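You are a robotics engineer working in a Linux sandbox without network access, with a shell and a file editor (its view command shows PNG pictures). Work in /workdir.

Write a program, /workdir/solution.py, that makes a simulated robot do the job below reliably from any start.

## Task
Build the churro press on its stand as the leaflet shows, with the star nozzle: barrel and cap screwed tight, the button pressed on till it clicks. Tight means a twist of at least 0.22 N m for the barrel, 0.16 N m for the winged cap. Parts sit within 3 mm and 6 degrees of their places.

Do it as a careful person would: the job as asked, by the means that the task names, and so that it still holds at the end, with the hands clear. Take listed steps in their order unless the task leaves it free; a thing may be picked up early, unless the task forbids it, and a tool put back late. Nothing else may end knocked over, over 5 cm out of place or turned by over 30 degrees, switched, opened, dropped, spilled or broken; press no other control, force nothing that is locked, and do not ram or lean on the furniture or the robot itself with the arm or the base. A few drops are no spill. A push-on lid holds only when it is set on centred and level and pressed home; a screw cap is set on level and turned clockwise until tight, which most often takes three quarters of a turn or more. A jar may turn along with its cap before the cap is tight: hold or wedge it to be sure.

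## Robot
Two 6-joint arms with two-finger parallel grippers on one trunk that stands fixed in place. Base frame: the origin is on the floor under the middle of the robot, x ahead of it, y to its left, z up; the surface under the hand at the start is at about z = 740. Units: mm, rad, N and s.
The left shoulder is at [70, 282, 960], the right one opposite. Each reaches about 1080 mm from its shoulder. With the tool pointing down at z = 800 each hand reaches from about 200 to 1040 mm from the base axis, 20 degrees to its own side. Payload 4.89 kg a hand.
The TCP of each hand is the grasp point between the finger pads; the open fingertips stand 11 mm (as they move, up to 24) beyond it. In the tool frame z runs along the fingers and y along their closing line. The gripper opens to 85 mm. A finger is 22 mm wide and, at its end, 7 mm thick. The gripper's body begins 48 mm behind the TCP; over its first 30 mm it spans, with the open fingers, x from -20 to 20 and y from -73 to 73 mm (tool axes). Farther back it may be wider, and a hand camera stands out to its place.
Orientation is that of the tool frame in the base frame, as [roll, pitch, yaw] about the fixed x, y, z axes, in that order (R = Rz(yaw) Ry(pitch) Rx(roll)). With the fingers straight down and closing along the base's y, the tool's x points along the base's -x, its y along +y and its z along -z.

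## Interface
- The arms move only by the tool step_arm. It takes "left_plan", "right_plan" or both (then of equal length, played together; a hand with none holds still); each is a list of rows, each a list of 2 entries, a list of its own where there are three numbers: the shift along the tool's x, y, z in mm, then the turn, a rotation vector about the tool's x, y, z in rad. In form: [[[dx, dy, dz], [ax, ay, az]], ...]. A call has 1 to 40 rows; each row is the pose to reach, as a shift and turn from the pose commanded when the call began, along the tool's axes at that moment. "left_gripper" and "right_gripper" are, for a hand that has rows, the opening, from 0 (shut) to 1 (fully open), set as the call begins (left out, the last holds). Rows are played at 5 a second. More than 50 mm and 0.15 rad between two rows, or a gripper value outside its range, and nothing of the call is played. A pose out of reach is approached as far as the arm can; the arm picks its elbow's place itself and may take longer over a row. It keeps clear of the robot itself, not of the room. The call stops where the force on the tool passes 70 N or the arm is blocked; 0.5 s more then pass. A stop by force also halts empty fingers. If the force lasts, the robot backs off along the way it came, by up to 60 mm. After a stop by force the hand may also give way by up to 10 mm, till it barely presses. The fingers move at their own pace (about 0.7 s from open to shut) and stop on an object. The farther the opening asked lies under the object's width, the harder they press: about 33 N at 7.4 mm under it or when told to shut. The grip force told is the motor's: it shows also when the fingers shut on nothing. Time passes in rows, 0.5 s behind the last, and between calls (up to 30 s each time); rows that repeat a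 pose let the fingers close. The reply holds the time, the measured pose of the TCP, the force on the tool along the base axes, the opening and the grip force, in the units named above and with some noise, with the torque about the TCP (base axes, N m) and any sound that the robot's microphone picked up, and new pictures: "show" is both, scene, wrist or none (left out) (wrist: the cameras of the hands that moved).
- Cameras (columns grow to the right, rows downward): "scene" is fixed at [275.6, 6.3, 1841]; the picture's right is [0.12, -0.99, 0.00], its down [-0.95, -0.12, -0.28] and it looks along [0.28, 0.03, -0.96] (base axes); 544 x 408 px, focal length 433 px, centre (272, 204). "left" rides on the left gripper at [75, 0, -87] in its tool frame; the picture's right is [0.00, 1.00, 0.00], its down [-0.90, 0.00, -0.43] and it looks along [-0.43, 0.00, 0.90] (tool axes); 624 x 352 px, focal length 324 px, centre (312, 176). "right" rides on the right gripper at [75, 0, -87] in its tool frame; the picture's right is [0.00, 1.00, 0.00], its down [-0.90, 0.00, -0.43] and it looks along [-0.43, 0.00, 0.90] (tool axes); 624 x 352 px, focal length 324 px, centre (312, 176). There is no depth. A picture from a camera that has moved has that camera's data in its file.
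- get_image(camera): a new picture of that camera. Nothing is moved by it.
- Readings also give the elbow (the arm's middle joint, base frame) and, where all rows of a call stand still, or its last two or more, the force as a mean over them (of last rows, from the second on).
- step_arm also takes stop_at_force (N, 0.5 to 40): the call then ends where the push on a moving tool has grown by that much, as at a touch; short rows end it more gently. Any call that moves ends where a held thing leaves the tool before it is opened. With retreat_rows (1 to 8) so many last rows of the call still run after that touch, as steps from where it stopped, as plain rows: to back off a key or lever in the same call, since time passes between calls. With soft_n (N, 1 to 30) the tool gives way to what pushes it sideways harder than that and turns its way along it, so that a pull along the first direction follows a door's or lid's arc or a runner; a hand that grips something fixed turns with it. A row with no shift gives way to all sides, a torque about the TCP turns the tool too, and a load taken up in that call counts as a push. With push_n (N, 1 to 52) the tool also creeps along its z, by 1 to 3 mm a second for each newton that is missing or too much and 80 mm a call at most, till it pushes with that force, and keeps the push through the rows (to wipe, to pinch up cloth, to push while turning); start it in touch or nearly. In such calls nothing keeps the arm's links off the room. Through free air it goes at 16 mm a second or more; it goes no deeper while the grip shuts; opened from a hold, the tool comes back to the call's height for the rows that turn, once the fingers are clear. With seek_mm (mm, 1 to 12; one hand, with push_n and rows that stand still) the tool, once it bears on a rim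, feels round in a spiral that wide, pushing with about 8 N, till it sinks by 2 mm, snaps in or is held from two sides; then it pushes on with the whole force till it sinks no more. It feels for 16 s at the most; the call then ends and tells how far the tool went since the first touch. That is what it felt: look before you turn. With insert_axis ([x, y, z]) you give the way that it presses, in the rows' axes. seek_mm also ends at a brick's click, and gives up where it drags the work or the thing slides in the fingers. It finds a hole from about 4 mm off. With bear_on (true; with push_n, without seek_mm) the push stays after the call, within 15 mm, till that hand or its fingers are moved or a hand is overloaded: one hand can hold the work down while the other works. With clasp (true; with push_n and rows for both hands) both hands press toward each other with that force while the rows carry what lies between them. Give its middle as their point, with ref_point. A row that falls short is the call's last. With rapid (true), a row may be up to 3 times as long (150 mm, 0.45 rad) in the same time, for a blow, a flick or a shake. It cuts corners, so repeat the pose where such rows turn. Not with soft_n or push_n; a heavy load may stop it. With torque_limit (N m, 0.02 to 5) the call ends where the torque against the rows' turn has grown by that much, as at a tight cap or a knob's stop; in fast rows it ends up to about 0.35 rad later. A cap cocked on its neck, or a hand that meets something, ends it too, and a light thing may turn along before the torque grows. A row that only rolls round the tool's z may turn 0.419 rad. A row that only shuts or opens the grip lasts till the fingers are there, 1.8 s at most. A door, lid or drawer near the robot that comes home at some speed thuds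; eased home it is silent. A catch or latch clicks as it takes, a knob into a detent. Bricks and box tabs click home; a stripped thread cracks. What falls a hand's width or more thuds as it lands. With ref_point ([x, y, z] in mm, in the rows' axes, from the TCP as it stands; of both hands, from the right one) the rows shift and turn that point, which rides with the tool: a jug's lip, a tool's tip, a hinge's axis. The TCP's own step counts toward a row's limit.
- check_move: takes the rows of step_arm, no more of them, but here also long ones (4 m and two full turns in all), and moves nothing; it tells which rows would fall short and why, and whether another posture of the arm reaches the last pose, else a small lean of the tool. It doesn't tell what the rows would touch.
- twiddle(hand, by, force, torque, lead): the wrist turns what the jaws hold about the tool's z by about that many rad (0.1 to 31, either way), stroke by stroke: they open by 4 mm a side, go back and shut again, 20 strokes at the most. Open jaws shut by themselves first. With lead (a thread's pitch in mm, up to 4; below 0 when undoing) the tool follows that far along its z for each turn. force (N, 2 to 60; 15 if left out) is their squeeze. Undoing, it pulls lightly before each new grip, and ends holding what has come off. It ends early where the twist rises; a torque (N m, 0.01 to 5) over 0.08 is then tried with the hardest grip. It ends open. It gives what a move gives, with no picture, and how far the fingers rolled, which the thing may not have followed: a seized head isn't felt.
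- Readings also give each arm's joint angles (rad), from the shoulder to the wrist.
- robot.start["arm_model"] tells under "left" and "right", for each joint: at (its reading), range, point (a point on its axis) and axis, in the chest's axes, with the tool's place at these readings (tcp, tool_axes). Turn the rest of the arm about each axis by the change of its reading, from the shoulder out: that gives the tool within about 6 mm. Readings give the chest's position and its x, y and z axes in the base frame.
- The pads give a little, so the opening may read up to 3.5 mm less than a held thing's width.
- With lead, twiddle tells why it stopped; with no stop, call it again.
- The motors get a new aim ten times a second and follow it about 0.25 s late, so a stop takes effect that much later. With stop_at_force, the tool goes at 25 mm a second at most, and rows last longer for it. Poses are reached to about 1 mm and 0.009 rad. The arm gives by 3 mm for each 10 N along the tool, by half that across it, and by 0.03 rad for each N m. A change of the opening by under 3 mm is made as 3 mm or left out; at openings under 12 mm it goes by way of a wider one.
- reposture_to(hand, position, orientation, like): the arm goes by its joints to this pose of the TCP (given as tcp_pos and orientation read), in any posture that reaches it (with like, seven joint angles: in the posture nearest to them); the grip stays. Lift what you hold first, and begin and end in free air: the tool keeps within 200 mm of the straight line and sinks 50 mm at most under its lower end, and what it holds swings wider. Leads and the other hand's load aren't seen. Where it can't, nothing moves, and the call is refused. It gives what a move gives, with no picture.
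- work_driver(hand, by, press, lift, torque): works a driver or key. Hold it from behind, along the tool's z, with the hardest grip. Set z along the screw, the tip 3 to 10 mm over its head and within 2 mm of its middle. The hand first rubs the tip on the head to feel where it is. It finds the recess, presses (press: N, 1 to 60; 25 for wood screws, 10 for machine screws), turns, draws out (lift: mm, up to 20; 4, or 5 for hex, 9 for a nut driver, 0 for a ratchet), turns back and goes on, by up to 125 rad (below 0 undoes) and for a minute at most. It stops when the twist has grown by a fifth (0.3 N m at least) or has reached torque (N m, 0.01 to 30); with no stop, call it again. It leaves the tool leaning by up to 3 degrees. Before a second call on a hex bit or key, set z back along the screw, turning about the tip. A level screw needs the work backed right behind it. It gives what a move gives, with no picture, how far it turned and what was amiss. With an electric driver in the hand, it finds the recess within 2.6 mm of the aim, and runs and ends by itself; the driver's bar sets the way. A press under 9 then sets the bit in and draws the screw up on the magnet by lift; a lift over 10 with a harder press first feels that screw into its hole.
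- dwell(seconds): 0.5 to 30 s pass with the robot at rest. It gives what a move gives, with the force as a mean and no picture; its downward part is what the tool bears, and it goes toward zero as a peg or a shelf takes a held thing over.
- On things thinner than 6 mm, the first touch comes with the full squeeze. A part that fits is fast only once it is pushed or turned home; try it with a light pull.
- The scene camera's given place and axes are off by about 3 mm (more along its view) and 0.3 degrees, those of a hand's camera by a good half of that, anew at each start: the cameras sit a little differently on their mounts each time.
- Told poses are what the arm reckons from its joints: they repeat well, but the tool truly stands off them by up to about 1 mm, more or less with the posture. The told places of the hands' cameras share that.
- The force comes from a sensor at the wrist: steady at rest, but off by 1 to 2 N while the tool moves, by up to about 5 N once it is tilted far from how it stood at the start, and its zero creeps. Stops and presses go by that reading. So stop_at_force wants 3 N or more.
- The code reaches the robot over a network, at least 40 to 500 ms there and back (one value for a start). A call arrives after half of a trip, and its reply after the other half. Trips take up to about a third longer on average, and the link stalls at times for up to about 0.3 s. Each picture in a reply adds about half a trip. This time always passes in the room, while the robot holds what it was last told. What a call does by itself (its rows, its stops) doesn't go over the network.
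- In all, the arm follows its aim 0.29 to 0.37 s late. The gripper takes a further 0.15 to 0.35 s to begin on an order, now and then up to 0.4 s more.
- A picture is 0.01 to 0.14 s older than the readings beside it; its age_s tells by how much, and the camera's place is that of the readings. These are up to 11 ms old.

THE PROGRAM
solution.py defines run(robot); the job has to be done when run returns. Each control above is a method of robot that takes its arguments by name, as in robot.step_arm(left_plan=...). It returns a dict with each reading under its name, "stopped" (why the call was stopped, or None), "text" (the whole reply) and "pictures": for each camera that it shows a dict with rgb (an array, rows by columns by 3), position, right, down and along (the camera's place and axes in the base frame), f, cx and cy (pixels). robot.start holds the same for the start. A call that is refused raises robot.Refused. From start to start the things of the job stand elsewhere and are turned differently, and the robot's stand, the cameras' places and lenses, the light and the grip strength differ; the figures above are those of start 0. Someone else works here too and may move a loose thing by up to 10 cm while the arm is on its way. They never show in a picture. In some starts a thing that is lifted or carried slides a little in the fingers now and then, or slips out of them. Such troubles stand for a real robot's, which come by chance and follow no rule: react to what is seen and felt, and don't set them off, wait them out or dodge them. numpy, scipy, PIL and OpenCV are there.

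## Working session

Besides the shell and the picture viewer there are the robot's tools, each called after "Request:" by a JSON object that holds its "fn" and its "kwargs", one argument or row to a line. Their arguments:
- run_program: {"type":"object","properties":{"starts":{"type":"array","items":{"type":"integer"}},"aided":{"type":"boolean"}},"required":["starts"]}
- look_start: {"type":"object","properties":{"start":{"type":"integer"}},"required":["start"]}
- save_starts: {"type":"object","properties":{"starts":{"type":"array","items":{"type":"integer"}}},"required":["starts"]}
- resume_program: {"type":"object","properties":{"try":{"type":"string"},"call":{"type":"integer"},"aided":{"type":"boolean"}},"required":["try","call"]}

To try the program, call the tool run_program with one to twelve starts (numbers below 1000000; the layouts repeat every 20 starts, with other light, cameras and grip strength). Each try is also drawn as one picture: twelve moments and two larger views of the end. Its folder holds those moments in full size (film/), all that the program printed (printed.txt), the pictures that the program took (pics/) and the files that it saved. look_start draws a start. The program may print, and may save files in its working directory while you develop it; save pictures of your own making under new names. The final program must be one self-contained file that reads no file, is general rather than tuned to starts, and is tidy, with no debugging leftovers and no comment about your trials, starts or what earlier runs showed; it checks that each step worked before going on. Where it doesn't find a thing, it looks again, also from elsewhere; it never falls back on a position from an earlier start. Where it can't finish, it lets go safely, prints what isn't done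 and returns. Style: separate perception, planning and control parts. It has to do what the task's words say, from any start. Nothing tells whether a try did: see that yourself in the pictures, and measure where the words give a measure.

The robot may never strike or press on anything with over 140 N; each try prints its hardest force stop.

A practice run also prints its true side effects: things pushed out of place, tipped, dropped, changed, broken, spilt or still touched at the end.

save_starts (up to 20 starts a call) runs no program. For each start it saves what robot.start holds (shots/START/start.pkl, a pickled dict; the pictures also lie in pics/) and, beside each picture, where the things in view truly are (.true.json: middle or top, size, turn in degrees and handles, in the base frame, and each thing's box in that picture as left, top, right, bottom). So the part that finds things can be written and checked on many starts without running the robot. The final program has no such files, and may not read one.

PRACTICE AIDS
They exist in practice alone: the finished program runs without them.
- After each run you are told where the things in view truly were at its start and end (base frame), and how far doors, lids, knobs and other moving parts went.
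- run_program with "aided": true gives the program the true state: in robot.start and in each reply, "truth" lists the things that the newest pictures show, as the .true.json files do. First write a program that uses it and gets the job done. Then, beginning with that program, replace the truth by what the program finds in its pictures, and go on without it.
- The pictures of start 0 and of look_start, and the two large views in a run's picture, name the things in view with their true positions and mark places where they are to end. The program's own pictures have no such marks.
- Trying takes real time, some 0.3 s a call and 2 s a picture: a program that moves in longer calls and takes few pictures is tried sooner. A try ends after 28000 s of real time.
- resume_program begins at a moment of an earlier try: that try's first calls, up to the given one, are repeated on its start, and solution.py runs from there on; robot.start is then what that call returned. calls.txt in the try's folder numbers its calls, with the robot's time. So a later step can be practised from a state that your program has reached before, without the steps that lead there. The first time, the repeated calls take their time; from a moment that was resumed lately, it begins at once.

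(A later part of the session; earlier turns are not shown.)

```bash
cd /workdir && cat src/p3a_kin.py src/p3b_plan.py
```

```text
# ======================================================================================
# Planning: reach, clearance, paths and grasps
# ======================================================================================

class Kinematics:
    """Closed-form model of one arm in its working posture: elbow up, wrist pointing outward."""
    TWIST_LIMIT = 168 * DEG
    STRETCH_MARGIN, LEAST_STRETCH = 10.0, 190.0
    KEEP_OFF = 220.0  # from the other arm's parked hand

    def __init__(self, model, chest):
        point, axis = np.array(model["point"]) + chest, np.array(model["axis"])

        def span(a, b):
            return np.linalg.norm(np.cross(point[b] - point[a], axis[1]))

        self.base = point[0]
        self.neighbour = self.base[:2] * [1, -1] + [250, 0]
        self.upper, self.fore = span(1, 3), span(3, 4)
        self.side_offset = (point[6] - point[0]) @ axis[1]
        self.wrist_offset = abs((point[6] - point[5]) @ axis[5])
        self.tool_length = abs((np.array(model["tcp"]) + chest - point[5]) @ axis[6])

    def wrist(self, position, approach):
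        """The wrist's middle, the normal of the arm's plane and the wrist's outward axis."""
        middle = position - self.tool_length * approach
        out = middle - self.base
        radius = np.maximum(np.hypot(out[..., 0], out[..., 1]), abs(self.side_offset) + 1)
        azimuth = np.arctan2(out[..., 1], out[..., 0]) - np.arcsin(self.side_offset / radius)
        normal = np.stack([-np.sin(azimuth), np.cos(azimuth), np.zeros_like(azimuth)], -1)
        return middle, normal, unit(np.cross(approach, normal))

    def twist(self, poses):
        """Angle of the last joint, anticlockwise from behind the tool; 0 with the camera inward."""
        _, _, outward = self.wrist(poses[..., :3, 3], poses[..., :3, 2])
        return np.arctan2((outward * poses[..., :3, 1]).sum(-1) * -1, -(outward * poses[..., :3, 0]).sum(-1))

    def pose(self, position, approach, twist):
        _, _, outward = self.wrist(position, approach)
        ahead = np.cos(twist) * outward + np.sin(twist) * np.cross(outward, approach)
        return frame(position, np.cross(ahead, approach), approach)

    def joints(self, poses):
        """Places of the elbow and the three wrist joints, and whether each pose is in reach."""
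        approach = poses[:, :3, 2]
        third, normal, outward = self.wrist(poses[:, :3, 3], approach)
        second = third - self.wrist_offset * outward
        first = second - self.side_offset * normal
        stretch = np.linalg.norm(first - self.base, axis=1)
        along = unit(first - self.base)
        foot = (self.upper ** 2 - self.fore ** 2 + stretch ** 2) / (2 * stretch)
        rise = np.sqrt(np.maximum(self.upper ** 2 - foot ** 2, 0))
        elbow = self.base + along * foot[:, None] + np.cross(along, normal) * rise[:, None]
        ahead = (np.cross(normal, Z) * (first - self.base)).sum(1)
        apart = np.linalg.norm(np.array([first, second, third, poses[:, :3, 3]])[..., :2] - self.neighbour, axis=2).min(0)
        reached = ((self.LEAST_STRETCH < stretch) & (stretch < self.upper + self.fore - self.STRETCH_MARGIN)
                   & (ahead > 120) & (apart > self.KEEP_OFF)
                   & (np.abs((approach * normal).sum(1)) < 0.92) & (np.abs(self.twist(poses)) < self.TWIST_LIMIT))
        return (elbow, first, second, third), reached

    def reaches(self, *poses):
        return self.joints(np.array(poses))[1].all()

    def blend(self, start, end, share):
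        """A pose on the straight way from start to end that keeps the last joint in its range."""
        mix = start * (1 - share) + end * share
        return self.pose(mix[:3, 3], unit(mix[:3, 2]), self.twist(start) * (1 - share) + self.twist(end) * share)

    def between(self, start, end, step, angle_step):
        """Poses from after start to end, no farther apart than the steps."""
        swing = np.arccos(np.clip(start[:3, 2] @ end[:3, 2], -1, 1))
        count = int(np.ceil(max(np.linalg.norm(end[:3, 3] - start[:3, 3]) / step, swing / angle_step, 1e-6)))
        while True:
            poses = [self.blend(start, end, share) for share in np.arange(count + 1) / count]
            cosine = min((np.trace(a[:3, :3].T @ b[:3, :3]) - 1) / 2 for a, b in zip(poses, poses[1:]))
            excess = np.arccos(np.clip(cosine, -1, 1)) / angle_step
            if excess <= 1:
                return poses[1:]
            count = int(count * excess) + 1


class Terrain:
    """The height of whatever stands on each square millimetre, things being widened by a margin."""
    CORNER, SIZE = np.array([-100, -900]), (1800, 1500)
    LINK = 55  # the radius of forearm and wrist

    def __init__(self, things, table, margin):
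        self.heights, self.wider = np.full((2, *self.SIZE), table, np.float32)
        layers = [layer for part, pose in things for solid in part.solids
                  for layer in self.layers(place(pose, solid.corners), 1 if abs(pose[2, 2]) > 0.99 else 8)]
        for top, outline in sorted(layers, key=lambda layer: layer[0]):
            hull = cv2.convexHull(np.rint(outline - self.CORNER).astype(np.int32))
            for heights, width in ((self.heights, margin), (self.wider, margin + self.LINK)):
                cv2.fillConvexPoly(heights, hull, top)
                cv2.polylines(heights, [hull], True, top, 2 * width)

    @staticmethod
    def layers(corners, count):
        """A convex body as level slabs, each a top height and the outline of all above its floor."""
        levels = np.linspace(corners[:, 2].min() - 1e-3, corners[:, 2].max(), count + 1)
        for floor, top in zip(levels, levels[1:]):
            above, below = corners[corners[:, 2] > floor], corners[corners[:, 2] <= floor][:, None]
            cuts = above + (below - above) * ((above[:, 2] - floor) / (above[:, 2] - below[..., 2]))[..., None]
            yield float(top), np.vstack([above, cuts.reshape(-1, 3)])[:, :2]

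    def level_off(self, level):
        """Take all that is lower than a level, or barely higher, for a floor at that level."""
        self.heights[self.heights < level + 3] = level
        return self

    def under(self, points, wider=False):
        x, y = np.moveaxis(np.rint(points[..., :2] - self.CORNER).astype(int), -1, 0)
        return (self.wider if wider else self.heights)[y.clip(0, self.SIZE[0] - 1), x.clip(0, self.SIZE[1] - 1)]

    def headroom(self, kinematics, tools, riding):
        """For each tool pose, how far the arm and the points that ride with the tool could sink."""
        points = riding @ tools[:, :3, :3].transpose(0, 2, 1) + tools[:, None, :3, 3]
        joints = np.stack(kinematics.joints(tools)[0], 1)
        links = np.concatenate(np.linspace(joints[:, :-1], joints[:, 1:], 9), 1)
        return np.minimum((points[..., 2] - self.under(points)).min(1),
                          (links[..., 2] - self.LINK - self.under(links, True)).min(1))


def piece_skin(corners, spacing=8.0):
    """Points over the surface of a piece of the hand."""
    box = corners[[0, 1, 3, 2, 4, 5, 7, 6]].reshape(2, 2, 2, 3)
    counts = [int(np.linalg.norm(np.diff(box, axis=k), axis=-1).max() / spacing) + 2 for k in range(3)]
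    shares = np.array(list(product(*(np.linspace(0, 1, count) for count in counts))))
    shares = shares[((shares == 0) | (shares == 1)).any(1)]
    return np.einsum("ni,nj,nk,ijkd->nd", *(np.column_stack([1 - s, s]) for s in shares.T), box)


@lru_cache(maxsize=None)
def hand_points(gap):
    """Points over the whole hand, up to the wrist, in the tool frame."""
    shaft = [Round(45, z, z + 1).rim(0, 36)[0] for z in range(-190, -99, 10)]
    return np.vstack([*map(piece_skin, finger_pieces(gap) + body_pieces()), *shaft])


def riding_points(gap, load=None):
    """Points over the hand and its load, which is a part and that part's pose in the tool frame."""
    loaded = [place(load[1], points) for points in (load[0].corners, load[0].skin)] if load else []
    return np.vstack([hand_points(round(gap)), *loaded])


@dataclass(frozen=True)
class Hold:
    """A way for the pads to close on a part. Its angles are in degrees."""
    width: float  # of the part between the pads
    spot: tuple  # the point of the part that comes midway between them
    bite: float  # how far the fingertips go beyond that spot
    swing: float = 180  # how far the hand may be turned about the closing line
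    step: float = 15  # between the directions in which the pads may close
    phase: float = 0  # of the first of those directions, from the part's y
    by_faces: bool = False  # whether they close along the part's axis instead of across it
    play: float = 14  # by which the fingers are opened more than the width
    lean: float = 62  # how far the hand may be off the upright
    roll: float = 17  # how far the closing line may be off level

    @property
    def opening(self):
        return min(self.width + self.play, FULL_GAP)

    @lru_cache(maxsize=None)
    def grasps(self, part):
        """The tool poses, in the part's frame, that give this hold and that the open hand can advance to."""
        spot = shift(self.spot) @ turn(-X * np.pi / 2 * self.by_faces)
        tip = turn(Y * np.pi) @ shift(Z * (self.bite - fingertip(self.width)))
        swings = [swing for swing in range(-180, 180, 15) if abs(swing) <= self.swing]
        grasps = [turn(Z * spin * DEG) @ spot @ turn(Y * swing * DEG) @ tip
                  for spin in np.arange(self.phase, self.phase + 360, self.step) for swing in swings]
        swept = np.vstack([hand_points(round(self.opening - 2)) + Z * ahead for ahead in (0.9, -7, -15)])
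        return np.array([grasp for grasp in grasps if part.distance(place(grasp, swept)).min() > 0])


# The hold by which each part is set into the press, and the height over its seat at which the
# hand's way down ends: on the start of a thread or of the catch, or with the fingers on the ring.
FITTING = {
    RING: (Hold(56, (0, 0, 20), 7, swing=0, step=60, phase=30), 0),
    STAR: (Hold(46, (0, 0, 10), 8.7, swing=0), 22.7),
    SEAL: (Hold(8.8, (0, 18.3, 5), 4, swing=0, play=7.2), 13),
    BARREL: (Hold(47, (0, 0, 105), 10, swing=0), 7.5),
    PLUNGER: (Hold(12, (0, 0, 144), 10, swing=15, play=24), 0),
    CAP: (Hold(55, (0, 0, 15), 8, swing=0, step=180), 6),
    HANDLE: (Hold(23.6, (0, 0, 11), 8, swing=0, step=180), 0),
    BUTTON: (Hold(24, (0, 0, 12), 8, swing=0), 1.5)}
# The holds by which a part is brought nearer or turned the right way up, the best first.
HANDLING = {
    STAND: [Hold(70.3, (0, 0, z), bite, swing, step=60, phase=30) for z, bite, swing in ((26, 7, 0), (27, 5, 30))],
    RING: [Hold(56, (0, 0, 16), 7, step=60, phase=30), Hold(64.7, (0, 0, 14), 5, step=60),
           Hold(56, (0, 0, 24), 7, step=60, phase=30)],
    STAR: [Hold(46, (0, 0, z), bite) for z, bite in ((9, 7), (9, 4), (10, 2))],
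    SEAL: [Hold(8.8, (0, 18.3, 5), bite, swing, play=7.2, roll=30) for bite, swing in ((4, 15), (2.5, 45))],
    BARREL: [Hold(47, (0, 0, z), 11) for z in (85, 45, 105)],
    PLUNGER: [Hold(12, (0, 0, z), bite, play=24) for z, bite in ((70, 3), (110, 5), (144, 10), (40, 5))],
    CAP: [*(Hold(55, (0, 0, z), 5, step=180, phase=phase, lean=77, roll=35) for z in (14, 5) for phase in (0, -30, 30)),
          Hold(17.7, (0, 27.5, 8.85), 14, swing=30, step=180, by_faces=True, roll=50)],
    HANDLE: [Hold(23.6, (0, 0, 11), 8, step=180, roll=35),
             *(Hold(23.6, (x, 0, 14), 4, step=180, play=8, roll=35) for x in (0, -35, 35)),
             *(Hold(15.8, (x, 11.8, 7.9), 9, swing=45, step=180, by_faces=True, play=10, roll=55) for x in (0, -35, 35))],
    BUTTON: [Hold(24, (0, 0, 12), 3), Hold(24, (0, 0, 4), 3)]}
# The turns from upright at which a flat part can be let go on the table to tip over upright.
TIPPING = {CAP: [X * 55 * DEG, Y * 60 * DEG], HANDLE: [X * 42 * DEG]}


@dataclass
class Transfer:
    """A plan to take a part with one arm and to bring it to a pose."""
    part: Part
    side: str
    hold: Hold
    grasp: np.ndarray
    goal: np.ndarray
    into_press: bool
    mishaps: int = 0


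class Planner:
    """Chooses arms, grasps, free spots and paths from what the scene holds."""
    CRUISE = 290.0  # height of an empty hand's TCP over the table
    HOVER = 22.0

    def __init__(self, scene, kinematics, sights):
        """For each arm: its kinematics, and what gives its camera's sight at a tool pose and opening."""
        self.scene, self.kinematics, self.sights = scene, kinematics, sights
        self.failed = []  # the tool poses in which it went wrong to take a part

    def terrain(self, margin, *but):
        return Terrain(self.scene.things(*but), self.scene.table, margin)

    def station(self, x, y, heading):
        """A pose high over the table, the camera looking down and along the heading."""
        return upright([x, y, self.scene.table + 360], heading) @ turn(Y * np.pi)

    def lookout(self, side, point):
        """A pose at cruising height from which the camera looks at a point of the table."""
        kinematics = self.kinematics[side]
        outward = np.arctan2(*(point - kinematics.base)[1::-1])
        poses = np.array([upright([*point[:2], self.scene.table + self.CRUISE], outward + aside * DEG)
                          @ shift(-X * back) @ turn(Y * np.pi) for back in range(105, 900, 20) for aside in (0, 90, -90)])
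        return poses[np.argmax(kinematics.joints(poses)[1] & (poses[:, 0, 3] > 200))]

    def nearest_arm(self, point):
        return min(self.kinematics, key=lambda side: np.linalg.norm(self.kinematics[side].base - point))

    def serves(self, side, point, height):
        kinematics = self.kinematics[side]
        return kinematics.reaches(kinematics.pose(np.array([*point[:2], self.scene.table + height]), -Z, 0.0))

    def builders(self, point):
        """The arms that can work on a press that stands at a point."""
        return [side for side in self.kinematics if self.serves(side, point, 300)]

    def route(self, side, start, goal, gap, load=None):
        """Poses from start to goal, or None. An empty hand goes far only high up; a load is kept low."""
        kinematics, table, riding = self.kinematics[side], self.scene.table, riding_points(gap, load)
        terrain = self.terrain(35, load and load[0])
        shunned = np.array([pose[:2, 3] for part, pose in self.scene.things() if part in BYSTANDERS] or [[0, 0]])

        def over_everything(detour, floor):
            via = shift(detour) @ kinematics.blend(start, goal, 0.5)
            path = np.array([start, *kinematics.between(start, via, 25, 0.14), *kinematics.between(via, goal, 25, 0.14)])
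            need = path[:, 2, 3] - terrain.headroom(kinematics, path, riding) + (14 if load else 20)
            need[[0, -1]] = np.maximum(need[[0, -1]], (start[2, 3], goal[2, 3]))
            need = ndimage.maximum_filter1d(np.maximum(need, floor), 3)
            path[:, 2, 3] = np.minimum(np.maximum.accumulate(need), np.maximum.accumulate(need[::-1])[::-1])
            return path

        def risk(path):
            """The length of a path, weighed by how far a load would fall and by what it might hit."""
            near = np.linalg.norm(path[1:, None, :2, 3] - shunned, axis=2).min(1) < 80
            return np.linalg.norm(np.diff(path[:, :3, 3], axis=0), axis=1) @ (1 + (path[1:, 2, 3] - table) / 40 + 4 * near)

        detours = [np.zeros(3)] + [place(turn(Z * k * np.pi / 4), X * far) for far in (80, 160) for k in range(8)]
        low = load or np.linalg.norm(goal[:2, 3] - start[:2, 3]) < 130
        floors = [table] if low else table + self.CRUISE - np.arange(0, 300, 40)
        paths = (over_everything(detour, floor) for floor in floors for detour in detours)
        paths = (path for path in paths if kinematics.joints(path)[1].all())
        path = min(paths, key=risk, default=None) if load else next(paths, None)
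        return None if path is None else [*path, goal]

    def backed_off(self, part, pose, tool, hold):
        """The tool pose, drawn back along its axis until the open fingertips are clear above or behind the part."""
        corners = place(pose, part.corners) - place(tool, Z * fingertip(hold.opening))
        above, behind = (corners[:, 2].max() + self.HOVER) / max(-tool[2, 2], 0.1), self.HOVER - (corners @ tool[:3, 2]).min()
        return tool @ shift(-Z * max(min(above, behind), self.HOVER))

    def clear(self, side, terrain, part, pose, grasp, hold):
        """Whether the open hand can advance to a grasp on a part in this pose, and shut."""
        tool, kinematics = pose @ grasp, self.kinematics[side]
        way = np.linspace(tool, self.backed_off(part, pose, tool, hold), 6)
        return (kinematics.reaches(*way) and terrain.headroom(kinematics, way[:1], hand_points(round(hold.width)))[0] > 1
                and terrain.headroom(kinematics, way, hand_points(round(hold.opening))).min() > 1)

    def vantage(self, side, spots, wanted, gap=FULL_GAP, load=None):
        """Of some tool poses, raised where they need it, the one that shows the wanted parts best.

        The nearer that it is to the first, the better.
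        """
        kinematics, spots, held = self.kinematics[side], np.array(spots), load and load[0]
        headroom = self.terrain(6, held).headroom(kinematics, spots, riding_points(gap, load))
        spots[:, 2, 3] += np.maximum(8 - headroom, 0)

        def merit(spot):
            sight, hiding = self.sights[side](spot, gap), [(held, spot @ load[1])] if load else []
            worth = [sight.worth(p, self.scene.poses[p], self.scene.things(p, held) + hiding) for p in wanted]
            return np.mean(worth) - np.linalg.norm(spot[:3, 3] - spots[0, :3, 3]) / 400

        return max(spots[kinematics.joints(spots)[1]], key=merit, default=spots[0])

    def viewpoint(self, side, part, tool, hold):
        """A pose over a grasp, where the hand can open wide and see the part from close by."""
        kinematics, spots = self.kinematics[side], [self.backed_off(part, self.scene.poses[part], tool, hold)]
        if tool[2, 2] > -0.99:
            above = raised(tool, spots[0][2, 3] - tool[2, 3])
            spots += [above, kinematics.pose(above[:3, 3], -Z, kinematics.twist(tool))]
        return self.vantage(side, [spot @ shift(-Z * more) for spot in spots for more in (0, 30, 60, 100)], [part])

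    def beside(self, side, tool, gap, load):
        """A pose near one over the press, from which the camera sees past a held part to the press."""
        across = unit(tool[:3, 1] * [1, 1, 0])
        offsets = product((0, -45, 45, 90, 150), (0, -35, 35, -70, 70))
        spots = [shift(back * np.cross(Z, across) + aside * across) @ tool for back, aside in offsets]
        return self.vantage(side, spots, [STAND, GOES_ON[load[0]]], gap, load)

    def transfers(self, part, pose, holds, goals, into_press=False):
        """For each goal that can be had, the cheapest way to take a part from a pose to it; the cheapest first."""
        goals, options = np.array(goals), []
        hover = self.scene.top() + self.HOVER - goals[0, 2, 3] if into_press else 40.0
        here = self.terrain(3, part).level_off(place(pose, part.corners)[:, 2].min() - 0.5)
        for side, hold in product(self.builders(goals[0, :3, 3]) if into_press else self.kinematics, holds):
            kinematics, grasps = self.kinematics[side], hold.grasps(part)
            grasps = grasps[np.isfinite(self.strain(kinematics, hold, pose @ grasps))]
            grasps = grasps[[self.clear(side, here, part, pose, grasp, hold) for grasp in grasps]]
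            picks, puts = pose @ grasps, goals[:, None] @ grasps
            cost = sum(self.strain(kinematics, hold, tools) for tools in (picks, raised(picks, 40), puts, raised(puts, hover)))
            cost += np.linalg.norm(puts[..., :3, 3] - picks[:, :3, 3], axis=-1) / 60 + 0.2 * holds.index(hold)
            cost += 0.5 * np.abs(kinematics.twist(puts) - kinematics.twist(picks))
            cost += np.linalg.norm(pose[:3, 3] - kinematics.base) / 200
            for tool in self.failed:
                cost += 3 * (np.abs((picks - tool) / [0.4, 0.4, 0.4, 15]).max((1, 2)) < 1)
            options += [(cost[g, k], g, side, hold, grasps[k]) for g, k in np.argwhere(np.isfinite(cost))]
        there, had = self.terrain(3, part), set()
        for _, g, side, hold, grasp in sorted(options, key=lambda option: option[0])[:4000]:
            if g not in had and self.clear(side, there, part, goals[g], grasp, hold):
                had.add(g)
                yield Transfer(part, side, hold, grasp, goals[g], into_press)

    @staticmethod
    def strain(kinematics, hold, tools):
        """How awkward each tool pose is for an arm; infinite where it won't do."""
        reached = kinematics.joints(tools.reshape(-1, 4, 4))[1].reshape(tools.shape[:-2])
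        lean, roll = np.arccos(np.clip(-tools[..., 2, 2], -1, 1)), np.abs(tools[..., 2, 1])
        cost = 3 * lean ** 2 + 8 * np.maximum(lean - 0.9, 0) + 2 * roll + 0.02 * kinematics.twist(tools) ** 4
        return np.where(reached & (lean < hold.lean * DEG) & (roll < np.sin(hold.roll * DEG)), cost, np.inf)

    def fitting(self, part, pose):
        """A transfer of a part from a pose straight into the press, or None."""
        (hold, entry), seat = FITTING[part], self.scene.seat(part)
        step = part.period if part in KEYED else 15 * DEG
        goals = [raised(seat, entry + 6) @ turn(Z * yaw) for yaw in np.arange(0, 2 * np.pi - 0.01, step)]
        return next(self.transfers(part, pose, [hold], goals, True), None) if tilt_of(pose) < 50 * DEG else None

    def free_spots(self, part, pose, radius, sides, height, step=20):
        """Spots of the table that have room and that one of the arms serves up to a height, the nearest first."""
        terrain, here = self.terrain(radius, part), place(pose, part.middle)
        offsets = step * (np.argwhere(np.ones((2 * (700 // step) + 1,) * 2)) - 700 // step)
        spots = np.column_stack([here[:2] + offsets, np.full(len(offsets), self.scene.table)])
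        spots = spots[(terrain.under(spots) < self.scene.table + 1) & (spots[:, 0] > 380) & (np.abs(spots[:, 1]) < 380)]
        spots = spots[np.argsort(np.linalg.norm(spots - here, axis=1))]
        return (spot for spot in spots if any(self.serves(side, spot, height) for side in sides))

    def relays(self, part, pose, stance):
        """Transfers of a part to free spots of the table, where it is to be tilted as the stance is."""
        spin = np.arctan2(stance[2, 1], stance[2, 0]) - np.arctan2(pose[2, 1], pose[2, 0])
        stance = stance @ turn(Z * (spin - (wrap(spin, part.period) if part.period else 0)))
        stance = part.resting(shift(-place(stance, part.middle)) @ stance, 4)
        radius = int(np.linalg.norm(place(stance, part.corners)[:, :2], axis=1).max()) + 40
        spots = islice(self.free_spots(part, pose, radius, self.builders(self.scene.poses[STAND][:3, 3]), 380, 50), 40)
        goals, tried = [upright(spot, yaw) @ stance for spot in spots for yaw in np.arange(24) * 15 * DEG], []
        for plan in self.transfers(part, pose, HANDLING[part], goals) if goals else ():
            if not any(np.abs((plan.goal - goal)[:3, 2:] / [0.6, 40]).max() < 1 for goal in tried):
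                tried.append(plan.goal)
                yield plan

    def next_move(self, part, pose, most_tilt=np.inf, tries=24):
        """The first of the transfers that bring a part from a pose into the press, or None.

        A part that can't go straight in is put down on the way: nearer, or more nearly upright.
        """
        plan = self.fitting(part, pose)
        if plan:
            return plan
        for stance in sorted([*part.rests, *map(turn, TIPPING.get(part, ()))], key=tilt_of):
            for plan in islice(self.relays(part, pose, stance), tries) if tilt_of(stance) < most_tilt else ():
                after = plan.goal if tilt_of(stance) > 80 * DEG else upright(plan.goal[:3, 3], yaw_of(plan.goal))
                if self.next_move(part, part.resting(after, self.scene.table), tilt_of(after) - 0.1, 3):
                    return plan
        return None

    def way_out(self, plan, in_hand):
        """The transfer, changed so that it ends on a free spot of the table."""
        part, kinematics = plan.part, self.kinematics[plan.side]
        rest = part.resting(shift(-place(plan.goal, part.middle)) @ plan.goal)
        spots = self.free_spots(part, self.scene.poses[part], int(part.radius) + 40, [plan.side], 380)
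        goals = (upright(spot + 4 * Z, yaw) @ rest for spot in spots for yaw in np.array([0, 1, -1, 2]) * np.pi / 2)
        goal = next((goal for goal in goals if kinematics.reaches(goal @ inverse(in_hand))), plan.goal)
        return Transfer(part, plan.side, plan.hold, plan.grasp, goal, False)

    def stand_move(self, stand, pose):
        """A transfer of the stand, unturned, to the nearest spot where the press can be built, or None."""
        goals = [upright(spot + 2 * Z, yaw_of(pose)) for spot in islice(self.free_spots(stand, pose, 85, self.kinematics, 325), 40)]
        return next(self.transfers(stand, pose, HANDLING[stand], goals), None) if goals else None

    def room_to_turn(self, side, part, tool, sense):
        """How far a hand can turn about a part on the press, anticlockwise (1) or clockwise (-1)."""
        kinematics, axis = self.kinematics[side], self.scene.seat(part)[:3, 3]
        tools = np.array([nudged(tool, np.r_[0, 0, 0, Z * sense * k * 5 * DEG], axis) for k in range(1, 72)])
        riding = hand_points(round(FITTING[part][0].opening))
        headroom = self.terrain(10, part, *self.scene.built).headroom(kinematics, tools, riding)
        return 5 * DEG * np.argmin(np.append(kinematics.joints(tools)[1] & (headroom > 10), False))
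```

```bash
cd /workdir && cat src/p4_control.py src/p5_job.py
```

```text
# ======================================================================================
# Control: one arm with its gripper and camera
# ======================================================================================

class Mishap(Exception):
    """A step went otherwise than planned."""


class Arm:
    """Moves one hand through poses of the base frame, and keeps its latest readings."""
    ROWS = 20
    GIVE = 0.4  # mm by which the arm gives for each newton of a push
    SLOP = np.repeat([0.6, 0.005], 3)  # by how much a pose is reached otherwise than commanded

    def __init__(self, robot, side):
        self.robot, self.side = robot, side
        self.kinematics = Kinematics(robot.start["arm_model"][side], np.array(robot.start["chest position"]))
        self.read(robot.start)
        self.aim = self.pose
        self.pictures = [robot.start["pictures"][side]]
        self.mount = told_mount(self.pictures[0], self.pose)
        self.held_width = None
        self.heard = ""

    def read(self, reply):
        self.reply, self.gap = reply, reply[f"{self.side}_finger_gap"]
        self.pose = shift(reply[f"{self.side}_tcp_pos"])
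        self.pose[:3, :3] = Rotation.from_euler("xyz", reply[f"{self.side}_orientation"]).as_matrix()
        self.bearing = reply[f"{self.side}_wrist_force"][2]
        self.twisting = reply[f"{self.side}_wrist_torque"][2]

    def play(self, poses, gap=None, **options):
        """Play poses as rows. Returns why they were cut short, or None."""
        if gap is not None:
            options[f"{self.side}_gripper"] = gap / FULL_GAP
        for first in range(0, len(poses), self.ROWS):
            batch = np.array(poses[first:first + self.ROWS])
            options[f"{self.side}_plan"] = [[row[:3, 3].tolist(), rotvec_of(row).tolist()] for row in inverse(self.aim) @ batch]
            try:
                self.read(self.robot.step_arm(**options))
            except self.robot.Refused as refusal:
                raise Mishap(f"a move was refused: {refusal}") from None
            lag = np.r_[batch[-1, :3, 3] - self.pose[:3, 3], rotvec_of(batch[-1] @ inverse(self.pose))]
            self.aim = nudged(self.pose, np.clip(lag, -self.SLOP, self.SLOP), self.pose[:3, 3])
            stop = self.reply["stopped"]
            self.heard += self.reply["text"].partition("heard")[2]
            if self.held_width and ("left the tool" in (stop or "") or self.gap < self.held_width / 2):
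                self.held_width = None
                raise Mishap("it slipped out of the fingers")
            if stop:
                return stop
        return None

    def rows(self, goals, step):
        poses = [self.aim]
        for goal in goals:
            poses += self.kinematics.between(poses[-1], goal, step, 0.14)
        return poses[1:]

    def move(self, *goals, step=30.0, gap=None):
        """Go straight from goal to goal through free air. If that fails, go back the way it came."""
        way = [self.aim, *self.rows(goals, step)]
        stop = self.play(way[1:], gap)
        if stop or np.linalg.norm(self.pose[:3, 3] - goals[-1][:3, 3]) > 8:
            got = np.argmin([np.abs((pose - self.pose) / [1, 1, 1, 200]).sum() for pose in way])
            self.play(self.rows(way[got::-1], step))
            raise Mishap(f"the arm didn't get where it was sent: {stop or 'it fell short'}")

    def touch(self, goal, force=4.0, step=2.0):
        """Go slowly towards a goal. Returns whether something was met on the way."""
        return self.play(self.rows([goal], step), stop_at_force=force) is not None

    def push(self, force, seek=None):
        """Push straight down and ease off; with seek, feel round that far for an opening first."""
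        options = {"seek_mm": seek, "insert_axis": (-self.aim[2, :3]).tolist()} if seek else {}
        self.play([self.aim] * 8, push_n=force, **options)
        self.play([raised(self.aim, self.GIVE * max(self.bearing, 0))] * 2)

    def screw(self, axis, angle, step, **options):
        """Turn clockwise about an upright axis. Returns how far the hand turned."""
        start, count = self.pose, int(np.ceil(abs(angle) / step))
        twist = self.kinematics.twist(start)
        self.play([nudged(self.aim, np.r_[0, 0, 0, -Z * angle * (k + 1) / count], axis) for k in range(count)], **options)
        return twist - self.kinematics.twist(self.pose)

    def shut(self, width):
        """Close on something of about this width."""
        self.play([self.aim] * 6, gap=0.0)
        if not width - 4.5 < self.gap < width + 2.5:
            raise Mishap(f"the fingers closed to {self.gap:.0f} mm instead of {width:.0f}")
        self.held_width = width

    def open(self, gap):
        self.held_width = None
        self.play([self.aim] * 4, gap=gap)

    def wait(self, seconds):
        self.read(self.robot.dwell(seconds=seconds))

    def steady_twisting(self):
        """The torque about the upright, as the mean of a few readings at rest."""
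        readings = []
        for _ in range(4):
            self.wait(0.5)
            readings.append(self.twisting)
        return np.mean(readings)

    def picture(self):
        self.play([self.aim], show="wrist")
        return self.reply["pictures"][self.side]

    def sight(self, tool, gap):
        return Sight(self.pictures[0], self.mount, tool, gap)

    def look(self):
        picture = self.picture()
        return View(picture, self.mount, self.pose, self.gap)

    def calibrate(self):
        """Measure the camera's true place on the open fingers. Returns whether they were made out."""
        self.pictures.append(self.picture())
        mount, match = true_mount(self.pictures, self.mount)
        if match > 0.45:
            self.mount = mount
        return match > 0.45


# ======================================================================================
# The job
# ======================================================================================

THREADS = {BARREL: 15.85, CAP: 12.63}  # how far each thread turns
TIGHT = {BARREL: 0.22, CAP: 0.16}  # the least twists that the task asks for
FIRM = 0.46  # the twist that is aimed at, short of that at which the stand would turn along
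PAST_SHOULDER = 26.0  # at this height over its seat, the cap has the plunger's thick rod in its hole
CLICK_FORCE = 20.0


class Failure(Exception):
    """The job can't be finished."""


class Job:
    """Takes the parts one by one, and sees that each is home before it goes on."""
    STEPS = 30  # the most that are spent on one part
    # Where the left hand looks from, as x, y and heading in degrees; the right one mirrors it.
    PARKING = (330, 400, 0)
    STATIONS = [(350, 200, 0), (560, 200, 0), (770, 200, 0)]
    MORE_STATIONS = [(700, 430, -90), (430, 450, -90), (520, 200, -150), (450, 200, 90), (700, 200, 90)]

    def __init__(self, robot):
        self.arms = {side: Arm(robot, side) for side in ("left", "right")}
        self.scene = Scene()
        self.planner = Planner(self.scene, {side: arm.kinematics for side, arm in self.arms.items()},
                               {side: arm.sight for side, arm in self.arms.items()})
        self.arm = self.arms["right"]  # the one at work; the other is parked
        self.plan = self.in_hand = None  # while a part is held
        self.fastened = set()

    # ---- getting about

    @property
    def load(self):
        return self.plan and (self.plan.part, self.in_hand)

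    def go(self, goal, gap=FULL_GAP):
        """Bring the hand to a pose, over everything, with the part that it holds or else so far open."""
        arm, load = self.arm, self.load
        path = self.planner.route(arm.side, arm.aim, goal, arm.gap if load else gap, load)
        if path is None:
            raise Mishap("no way was found for the hand")
        if not load and arm.gap < gap - 3:
            arm.move(path[0], step=45)
        arm.move(*path, step=30 if load else 45, gap=None if load else gap)

    def go_to_station(self, x, y, heading):
        sign = 1 if self.arm.side == "left" else -1
        self.go(self.planner.station(x, sign * y, sign * heading * DEG))

    def use(self, side):
        if side != self.arm.side:
            self.go_to_station(*self.PARKING)
            self.arm = self.arms[side]

    # ---- looking

    def survey(self):
        """Calibrate both cameras and find everything on the table."""
        views = []
        for side in self.arms:
            self.use(side)
            for station in (self.STATIONS[0], *self.MORE_STATIONS):
                self.go_to_station(*station)
                if self.arm.calibrate():
                    break
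            for station in self.STATIONS:
                self.go_to_station(*station)
                views.append(self.arm.look())
        self.scene.take_stock(views)
        self.search(lambda view: self.scene.take_stock([view]), lambda: not self.scene.missing())

    def search(self, study, enough):
        """Study views from all round the table until there are enough."""
        sides = sorted(self.arms, key=lambda side: side != self.arm.side)
        for stations, side in product((self.STATIONS, self.MORE_STATIONS), sides):
            for station in stations:
                if enough():
                    return
                self.use(side)
                self.go_to_station(*station)
                study(self.arm.look())

    def look_for(self, part):
        """Look for a part from here, with an eye on the things round it. Returns whether it was found."""
        view = self.arm.look()
        found = self.scene.find(part, [view])
        self.scene.review(view, part)
        return found

    def locate(self, part, near=None):
        """Look where a part should be and, if it isn't there, everywhere."""
        found = []
        if near is None and part in self.scene.poses:
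            near = place(self.scene.poses[part], part.middle)
        if near is not None:
            self.go(self.planner.lookout(self.arm.side, near))
            found.append(self.look_for(part))
        self.search(lambda view: found.append(self.scene.find(part, [view])), lambda: any(found))
        if not any(found):
            raise Failure(f"the {part.name} is nowhere to be seen")

    def follow_strays(self):
        """Find the things again that someone has moved, since they may now be in the way."""
        for thing in list(self.scene.strayed):
            self.scene.strayed.discard(thing)
            with suppress(Failure):
                self.locate(thing)

    def check_hand(self):
        """Look whether the held part has slid in the fingers. Returns the view."""
        part, view = self.plan.part, self.arm.look()
        in_hand = measure_in_hand(part, self.in_hand, view, self.scene.things(part))
        if in_hand is not None:
            self.in_hand = in_hand
        elif self.plan.into_press:
            raise Mishap("it doesn't lie in the fingers as it should")
        self.scene.poses[part] = view.tool @ self.in_hand
        return view

    # ---- taking and putting down

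    def take(self, part, choose):
        """Pick a part up, for the transfer that `choose` plans from where it lies."""
        plan = choose(part, self.scene.poses[part])
        self.use(plan.side if plan else self.planner.nearest_arm(self.scene.poses[part][:3, 3]))
        self.locate(part)
        for _ in range(4):
            self.follow_strays()
            expected = self.scene.poses[part]
            plan = choose(part, expected)
            if plan is None:
                raise Mishap("no way was found to take it")
            self.use(plan.side)
            self.planner.failed.append(expected @ plan.grasp)
            self.go(self.planner.viewpoint(plan.side, part, expected @ plan.grasp, plan.hold))
            if not self.look_for(part):
                self.locate(part)
            elif alike(part, expected, self.scene.poses[part]) and not self.scene.strayed:
                self.grasp(plan)
                self.planner.failed.pop()
                return
        raise Mishap("it doesn't lie still")

    def grasp(self, plan):
        arm, part, pose = self.arm, plan.part, self.scene.poses[plan.part]
        tool = pose @ plan.grasp
        arm.open(plan.hold.opening)
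        self.go(self.planner.backed_off(part, pose, tool, plan.hold), plan.hold.opening)
        if arm.touch(tool, force=6, step=5):
            if np.linalg.norm(arm.pose[:3, 3] - tool[:3, 3]) > 2.5:
                raise Mishap("the fingers met something on their way in")
            arm.move(raised(tool, arm.pose[2, 3] + 0.5 - tool[2, 3]))
        arm.shut(plan.hold.width)
        self.plan, self.in_hand = plan, inverse(arm.pose) @ pose
        self.in_hand[1, 3] = inverse(plan.grasp)[1, 3]
        self.scene.fallen.discard(part)
        if not self.is_started():
            arm.heard = ""
            arm.move(raised(arm.aim, 5 if part is STAND else 14), step=10)
            self.check_hand()

    def tool_for(self, pose):
        return pose @ inverse(self.in_hand)

    def release(self):
        """Open the fingers and draw the hand back off the part."""
        arm, part, hold, pose = self.arm, self.plan.part, self.plan.hold, self.arm.pose @ self.in_hand
        self.scene.poses[part], self.plan = pose, None
        arm.open(hold.opening)
        arm.move(self.planner.backed_off(part, pose, arm.aim, hold), step=15)

    def put_down(self):
        part, goal = self.plan.part, self.plan.goal
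        self.go(self.tool_for(raised(goal, 10)))
        self.check_hand()
        self.arm.move(self.tool_for(raised(goal, 5)))
        self.arm.touch(self.tool_for(part.resting(goal, self.scene.table - 4)), force=15 if part is STAND else 4)
        self.release()

    # ---- fitting

    def over_seat(self, height, on=None):
        """The tool pose that holds the part so high over its seat, turned to end as it should."""
        part = self.plan.part
        seat = self.scene.seat(part, on) @ turn(Z * THREADS.get(part, 0))
        return self.tool_for(raised(like(seat, self.plan.goal, part.period if part in KEYED else 0), height))

    def over_press(self, clearance):
        """The tool pose that holds the part so far above the topmost thing that it has to pass."""
        part = self.plan.part
        return self.over_seat(self.scene.top() + clearance - self.scene.seat(part)[2, 3], PLUNGER if part is CAP else None)

    def line_up(self):
        """Bring the held part right over the press, measuring both from close by."""
        self.go(self.planner.beside(self.arm.side, self.over_press(Planner.HOVER), self.arm.gap, self.load))
        if not self.scene.measure_press(self.check_hand()):
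            self.go(self.planner.lookout(self.arm.side, self.scene.poses[STAND][:3, 3]))
            self.scene.find(STAND, [self.check_hand()])
            raise Mishap("the press isn't where it was")
        self.arm.move(self.over_press(Planner.HOVER), self.over_press(10), step=15)
        self.check_hand()
        self.arm.move(self.over_press(5))

    def height(self):
        """Of the held part over its seat."""
        return (self.arm.pose @ self.in_hand)[2, 3] - self.scene.seat(self.plan.part)[2, 3]

    def sink(self, height, beyond):
        """Let the held part down to a height, or a little beyond, feeling for the opening at a rim."""
        for attempt in range(2):
            if attempt:
                self.arm.push(8, seek=3 + self.plan.mishaps)
            met = self.arm.touch(raised(self.arm.aim, height - beyond - self.height()))
            if self.height() < height + 3.5 and (met or not beyond):
                return
        raise Mishap("it doesn't go in")

    def lower(self):
        """Let the held part down into the press until it bears, or the fingers do."""
        part, entry = self.plan.part, FITTING[self.plan.part][1]
        if part in (STAR, SEAL):
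            entry = self.height() + self.scene.top() - place(self.arm.pose, Z * fingertip(self.arm.gap))[2]
        if part is CAP:
            self.sink(PAST_SHOULDER, 0)
            self.arm.move(self.over_seat(PAST_SHOULDER - 5))
        self.sink(entry, 8)

    def is_started(self):
        """Whether the held part sits on the start of its thread or catch, or deeper."""
        part = self.plan.part
        return part in (*THREADS, BUTTON) and self.scene.sits(part, self.arm.pose @ self.in_hand, FITTING[part][1] + 2.5, 2.3)

    def set_in(self):
        """Lower the held part into the press, fasten it if it needs that, let go and look."""
        part = self.plan.part
        if not self.is_started():
            self.line_up()
            self.lower()
        if part in THREADS:
            self.screw_tight()
        if part is BUTTON:
            self.click()
        tool = self.arm.aim
        self.release()
        self.inspect(part, tool)

    def screw_tight(self):
        """Turn stroke by stroke, slowly near the end, until the hand at rest feels a twist well over the least."""
        def not_taken():
            return self.height() > max(start - 1.2, 3.5)

        arm, part = self.arm, self.plan.part
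        axis, whole = self.scene.seat(part)[:3, 3], THREADS[part]
        start, zero, turned, twists = self.height(), arm.steady_twisting(), 0.0, [0.0]
        while twists[-1] < FIRM and not (turned > 2 * np.pi and not_taken()):
            slipping = max(twists) > 0.15 and np.argmax(twists) < len(twists) - 18
            if slipping and sorted(twists)[-2] > TIGHT[part] + 0.06:
                break
            if turned > whole + 2 * np.pi:
                raise Failure(f"the {part.name} turns without getting tight")
            room, left = self.planner.room_to_turn(arm.side, part, arm.aim, -1), whole - turned
            if room < 10 * DEG:
                self.regrip(axis)
            elif slipping:
                turned += arm.screw(axis, min(0.6, room), 0.03, push_n=4, torque_limit=0.15)
            elif arm.reply["stopped"] or twists[-1] > 0.09:
                turned += arm.screw(axis, 0.015, 0.02)
            else:
                angle, step = (left - 0.4, 0.14) if left > 0.5 else (0.6, 0.015)
                turned += arm.screw(axis, min(angle, room), step, push_n=4, torque_limit=0.15)
            twists = twists[:1 if slipping else None] + [arm.twisting - zero]
        if not_taken():
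            arm.screw(axis, -min(turned, self.planner.room_to_turn(arm.side, part, arm.aim, 1)) - 0.01, 0.14)
            arm.move(raised(arm.aim, 20), step=5)
            raise Mishap("its thread doesn't take")
        self.fastened.add(part)

    def regrip(self, axis):
        """Let go, turn the hand back as far as there is room, and take hold again."""
        arm, part, hold, pose = self.arm, self.plan.part, self.plan.hold, self.arm.pose @ self.in_hand
        arm.open(hold.opening)
        arm.move(raised(arm.aim, 14 if part is CAP else 1))
        room = self.planner.room_to_turn(arm.side, part, arm.aim, 1)
        back = (room + 0.01) // (hold.step * DEG) * hold.step * DEG
        if not back:
            raise Mishap("there is no room to turn it")
        arm.screw(axis, -back, 0.14)
        z = max((pose @ self.plan.grasp)[2, 3], self.scene.top() - PALM + 4)
        arm.move(upright([*axis[:2], z], yaw_of(arm.aim) + np.pi) @ turn(Y * np.pi), step=8)
        arm.shut(hold.width)
        self.in_hand = inverse(arm.pose) @ upright([*axis[:2], pose[2, 3]], yaw_of(pose))

    def click(self):
        """Press the held button on, harder if need be, until its catch has been heard."""
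        for force in (CLICK_FORCE, 1.6 * CLICK_FORCE):
            self.arm.push(force)
            if "snap" in self.arm.heard or "click" in self.arm.heard:
                self.fastened.add(BUTTON)
                return

    def inspect(self, part, tool):
        """See how a part sits that the tool has let go of on the press."""
        arm, scene = self.arm, self.scene
        arm.move(self.planner.viewpoint(arm.side, part, tool, FITTING[part][0]))
        arm.open(FULL_GAP)
        if not scene.measure_on_press(part, arm.look(), (0, FITTING[part][1] / 2)):
            scene.fallen.add(part)
            self.locate(part)

    def is_home(self, part):
        return self.scene.sits(part, self.scene.poses[part], 2.5, 3.5) and (part in self.fastened or part not in (*THREADS, BUTTON))

    # ---- the whole

    def work(self, part, done, choose):
        """Take and place a part, and recover from mishaps, until it is as it should be."""
        for _ in range(self.STEPS):
            try:
                if self.plan and not self.arm.held_width:
                    self.retrieve()
                elif self.plan and self.plan.mishaps > 3:
                    self.plan = self.planner.way_out(self.plan, self.in_hand)
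                elif self.plan:
                    (self.set_in if self.plan.into_press else self.put_down)()
                elif part not in self.scene.poses:
                    self.locate(part)
                elif done():
                    return
                else:
                    self.take(part, choose)
            except Mishap as mishap:
                print(f"{part.name}: {mishap}")
                if self.plan:
                    self.plan.mishaps += 1
        raise Failure(f"the {part.name} couldn't be put in place")

    def retrieve(self):
        """Look for the part that has left the fingers."""
        part, self.plan = self.plan.part, None
        spot = place(self.arm.pose @ self.in_hand, part.middle)
        del self.scene.poses[part]
        self.scene.fallen.add(part)
        self.arm.wait(2)
        self.locate(part, spot)

    def build(self):
        scene, planner = self.scene, self.planner
        self.survey()
        self.work(STAND, lambda: planner.builders(scene.poses[STAND][:3, 3]), planner.stand_move)
        for part in PRESS[1:]:
            self.work(part, lambda: self.is_home(part), planner.next_move)
            scene.build_in(part)
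        self.go_to_station(*self.PARKING)

    def let_go(self):
        """Put down what is held, and bring the hand clear, as far as that can be done."""
        with suppress(Mishap):
            if self.plan and self.arm.held_width and not self.is_started():
                self.plan = self.planner.way_out(self.plan, self.in_hand)
                self.put_down()
        with suppress(Mishap):
            if self.plan:
                self.release()
            self.go_to_station(*self.PARKING)


def run(robot):
    job = Job(robot)
    try:
        job.build()
        print("The churro press is built.")
    except (Failure, Mishap) as trouble:
        print(f"Stopped, because {trouble}. Not done:", ", ".join(p.name for p in PRESS if p not in job.scene.built))
        job.let_go()
```

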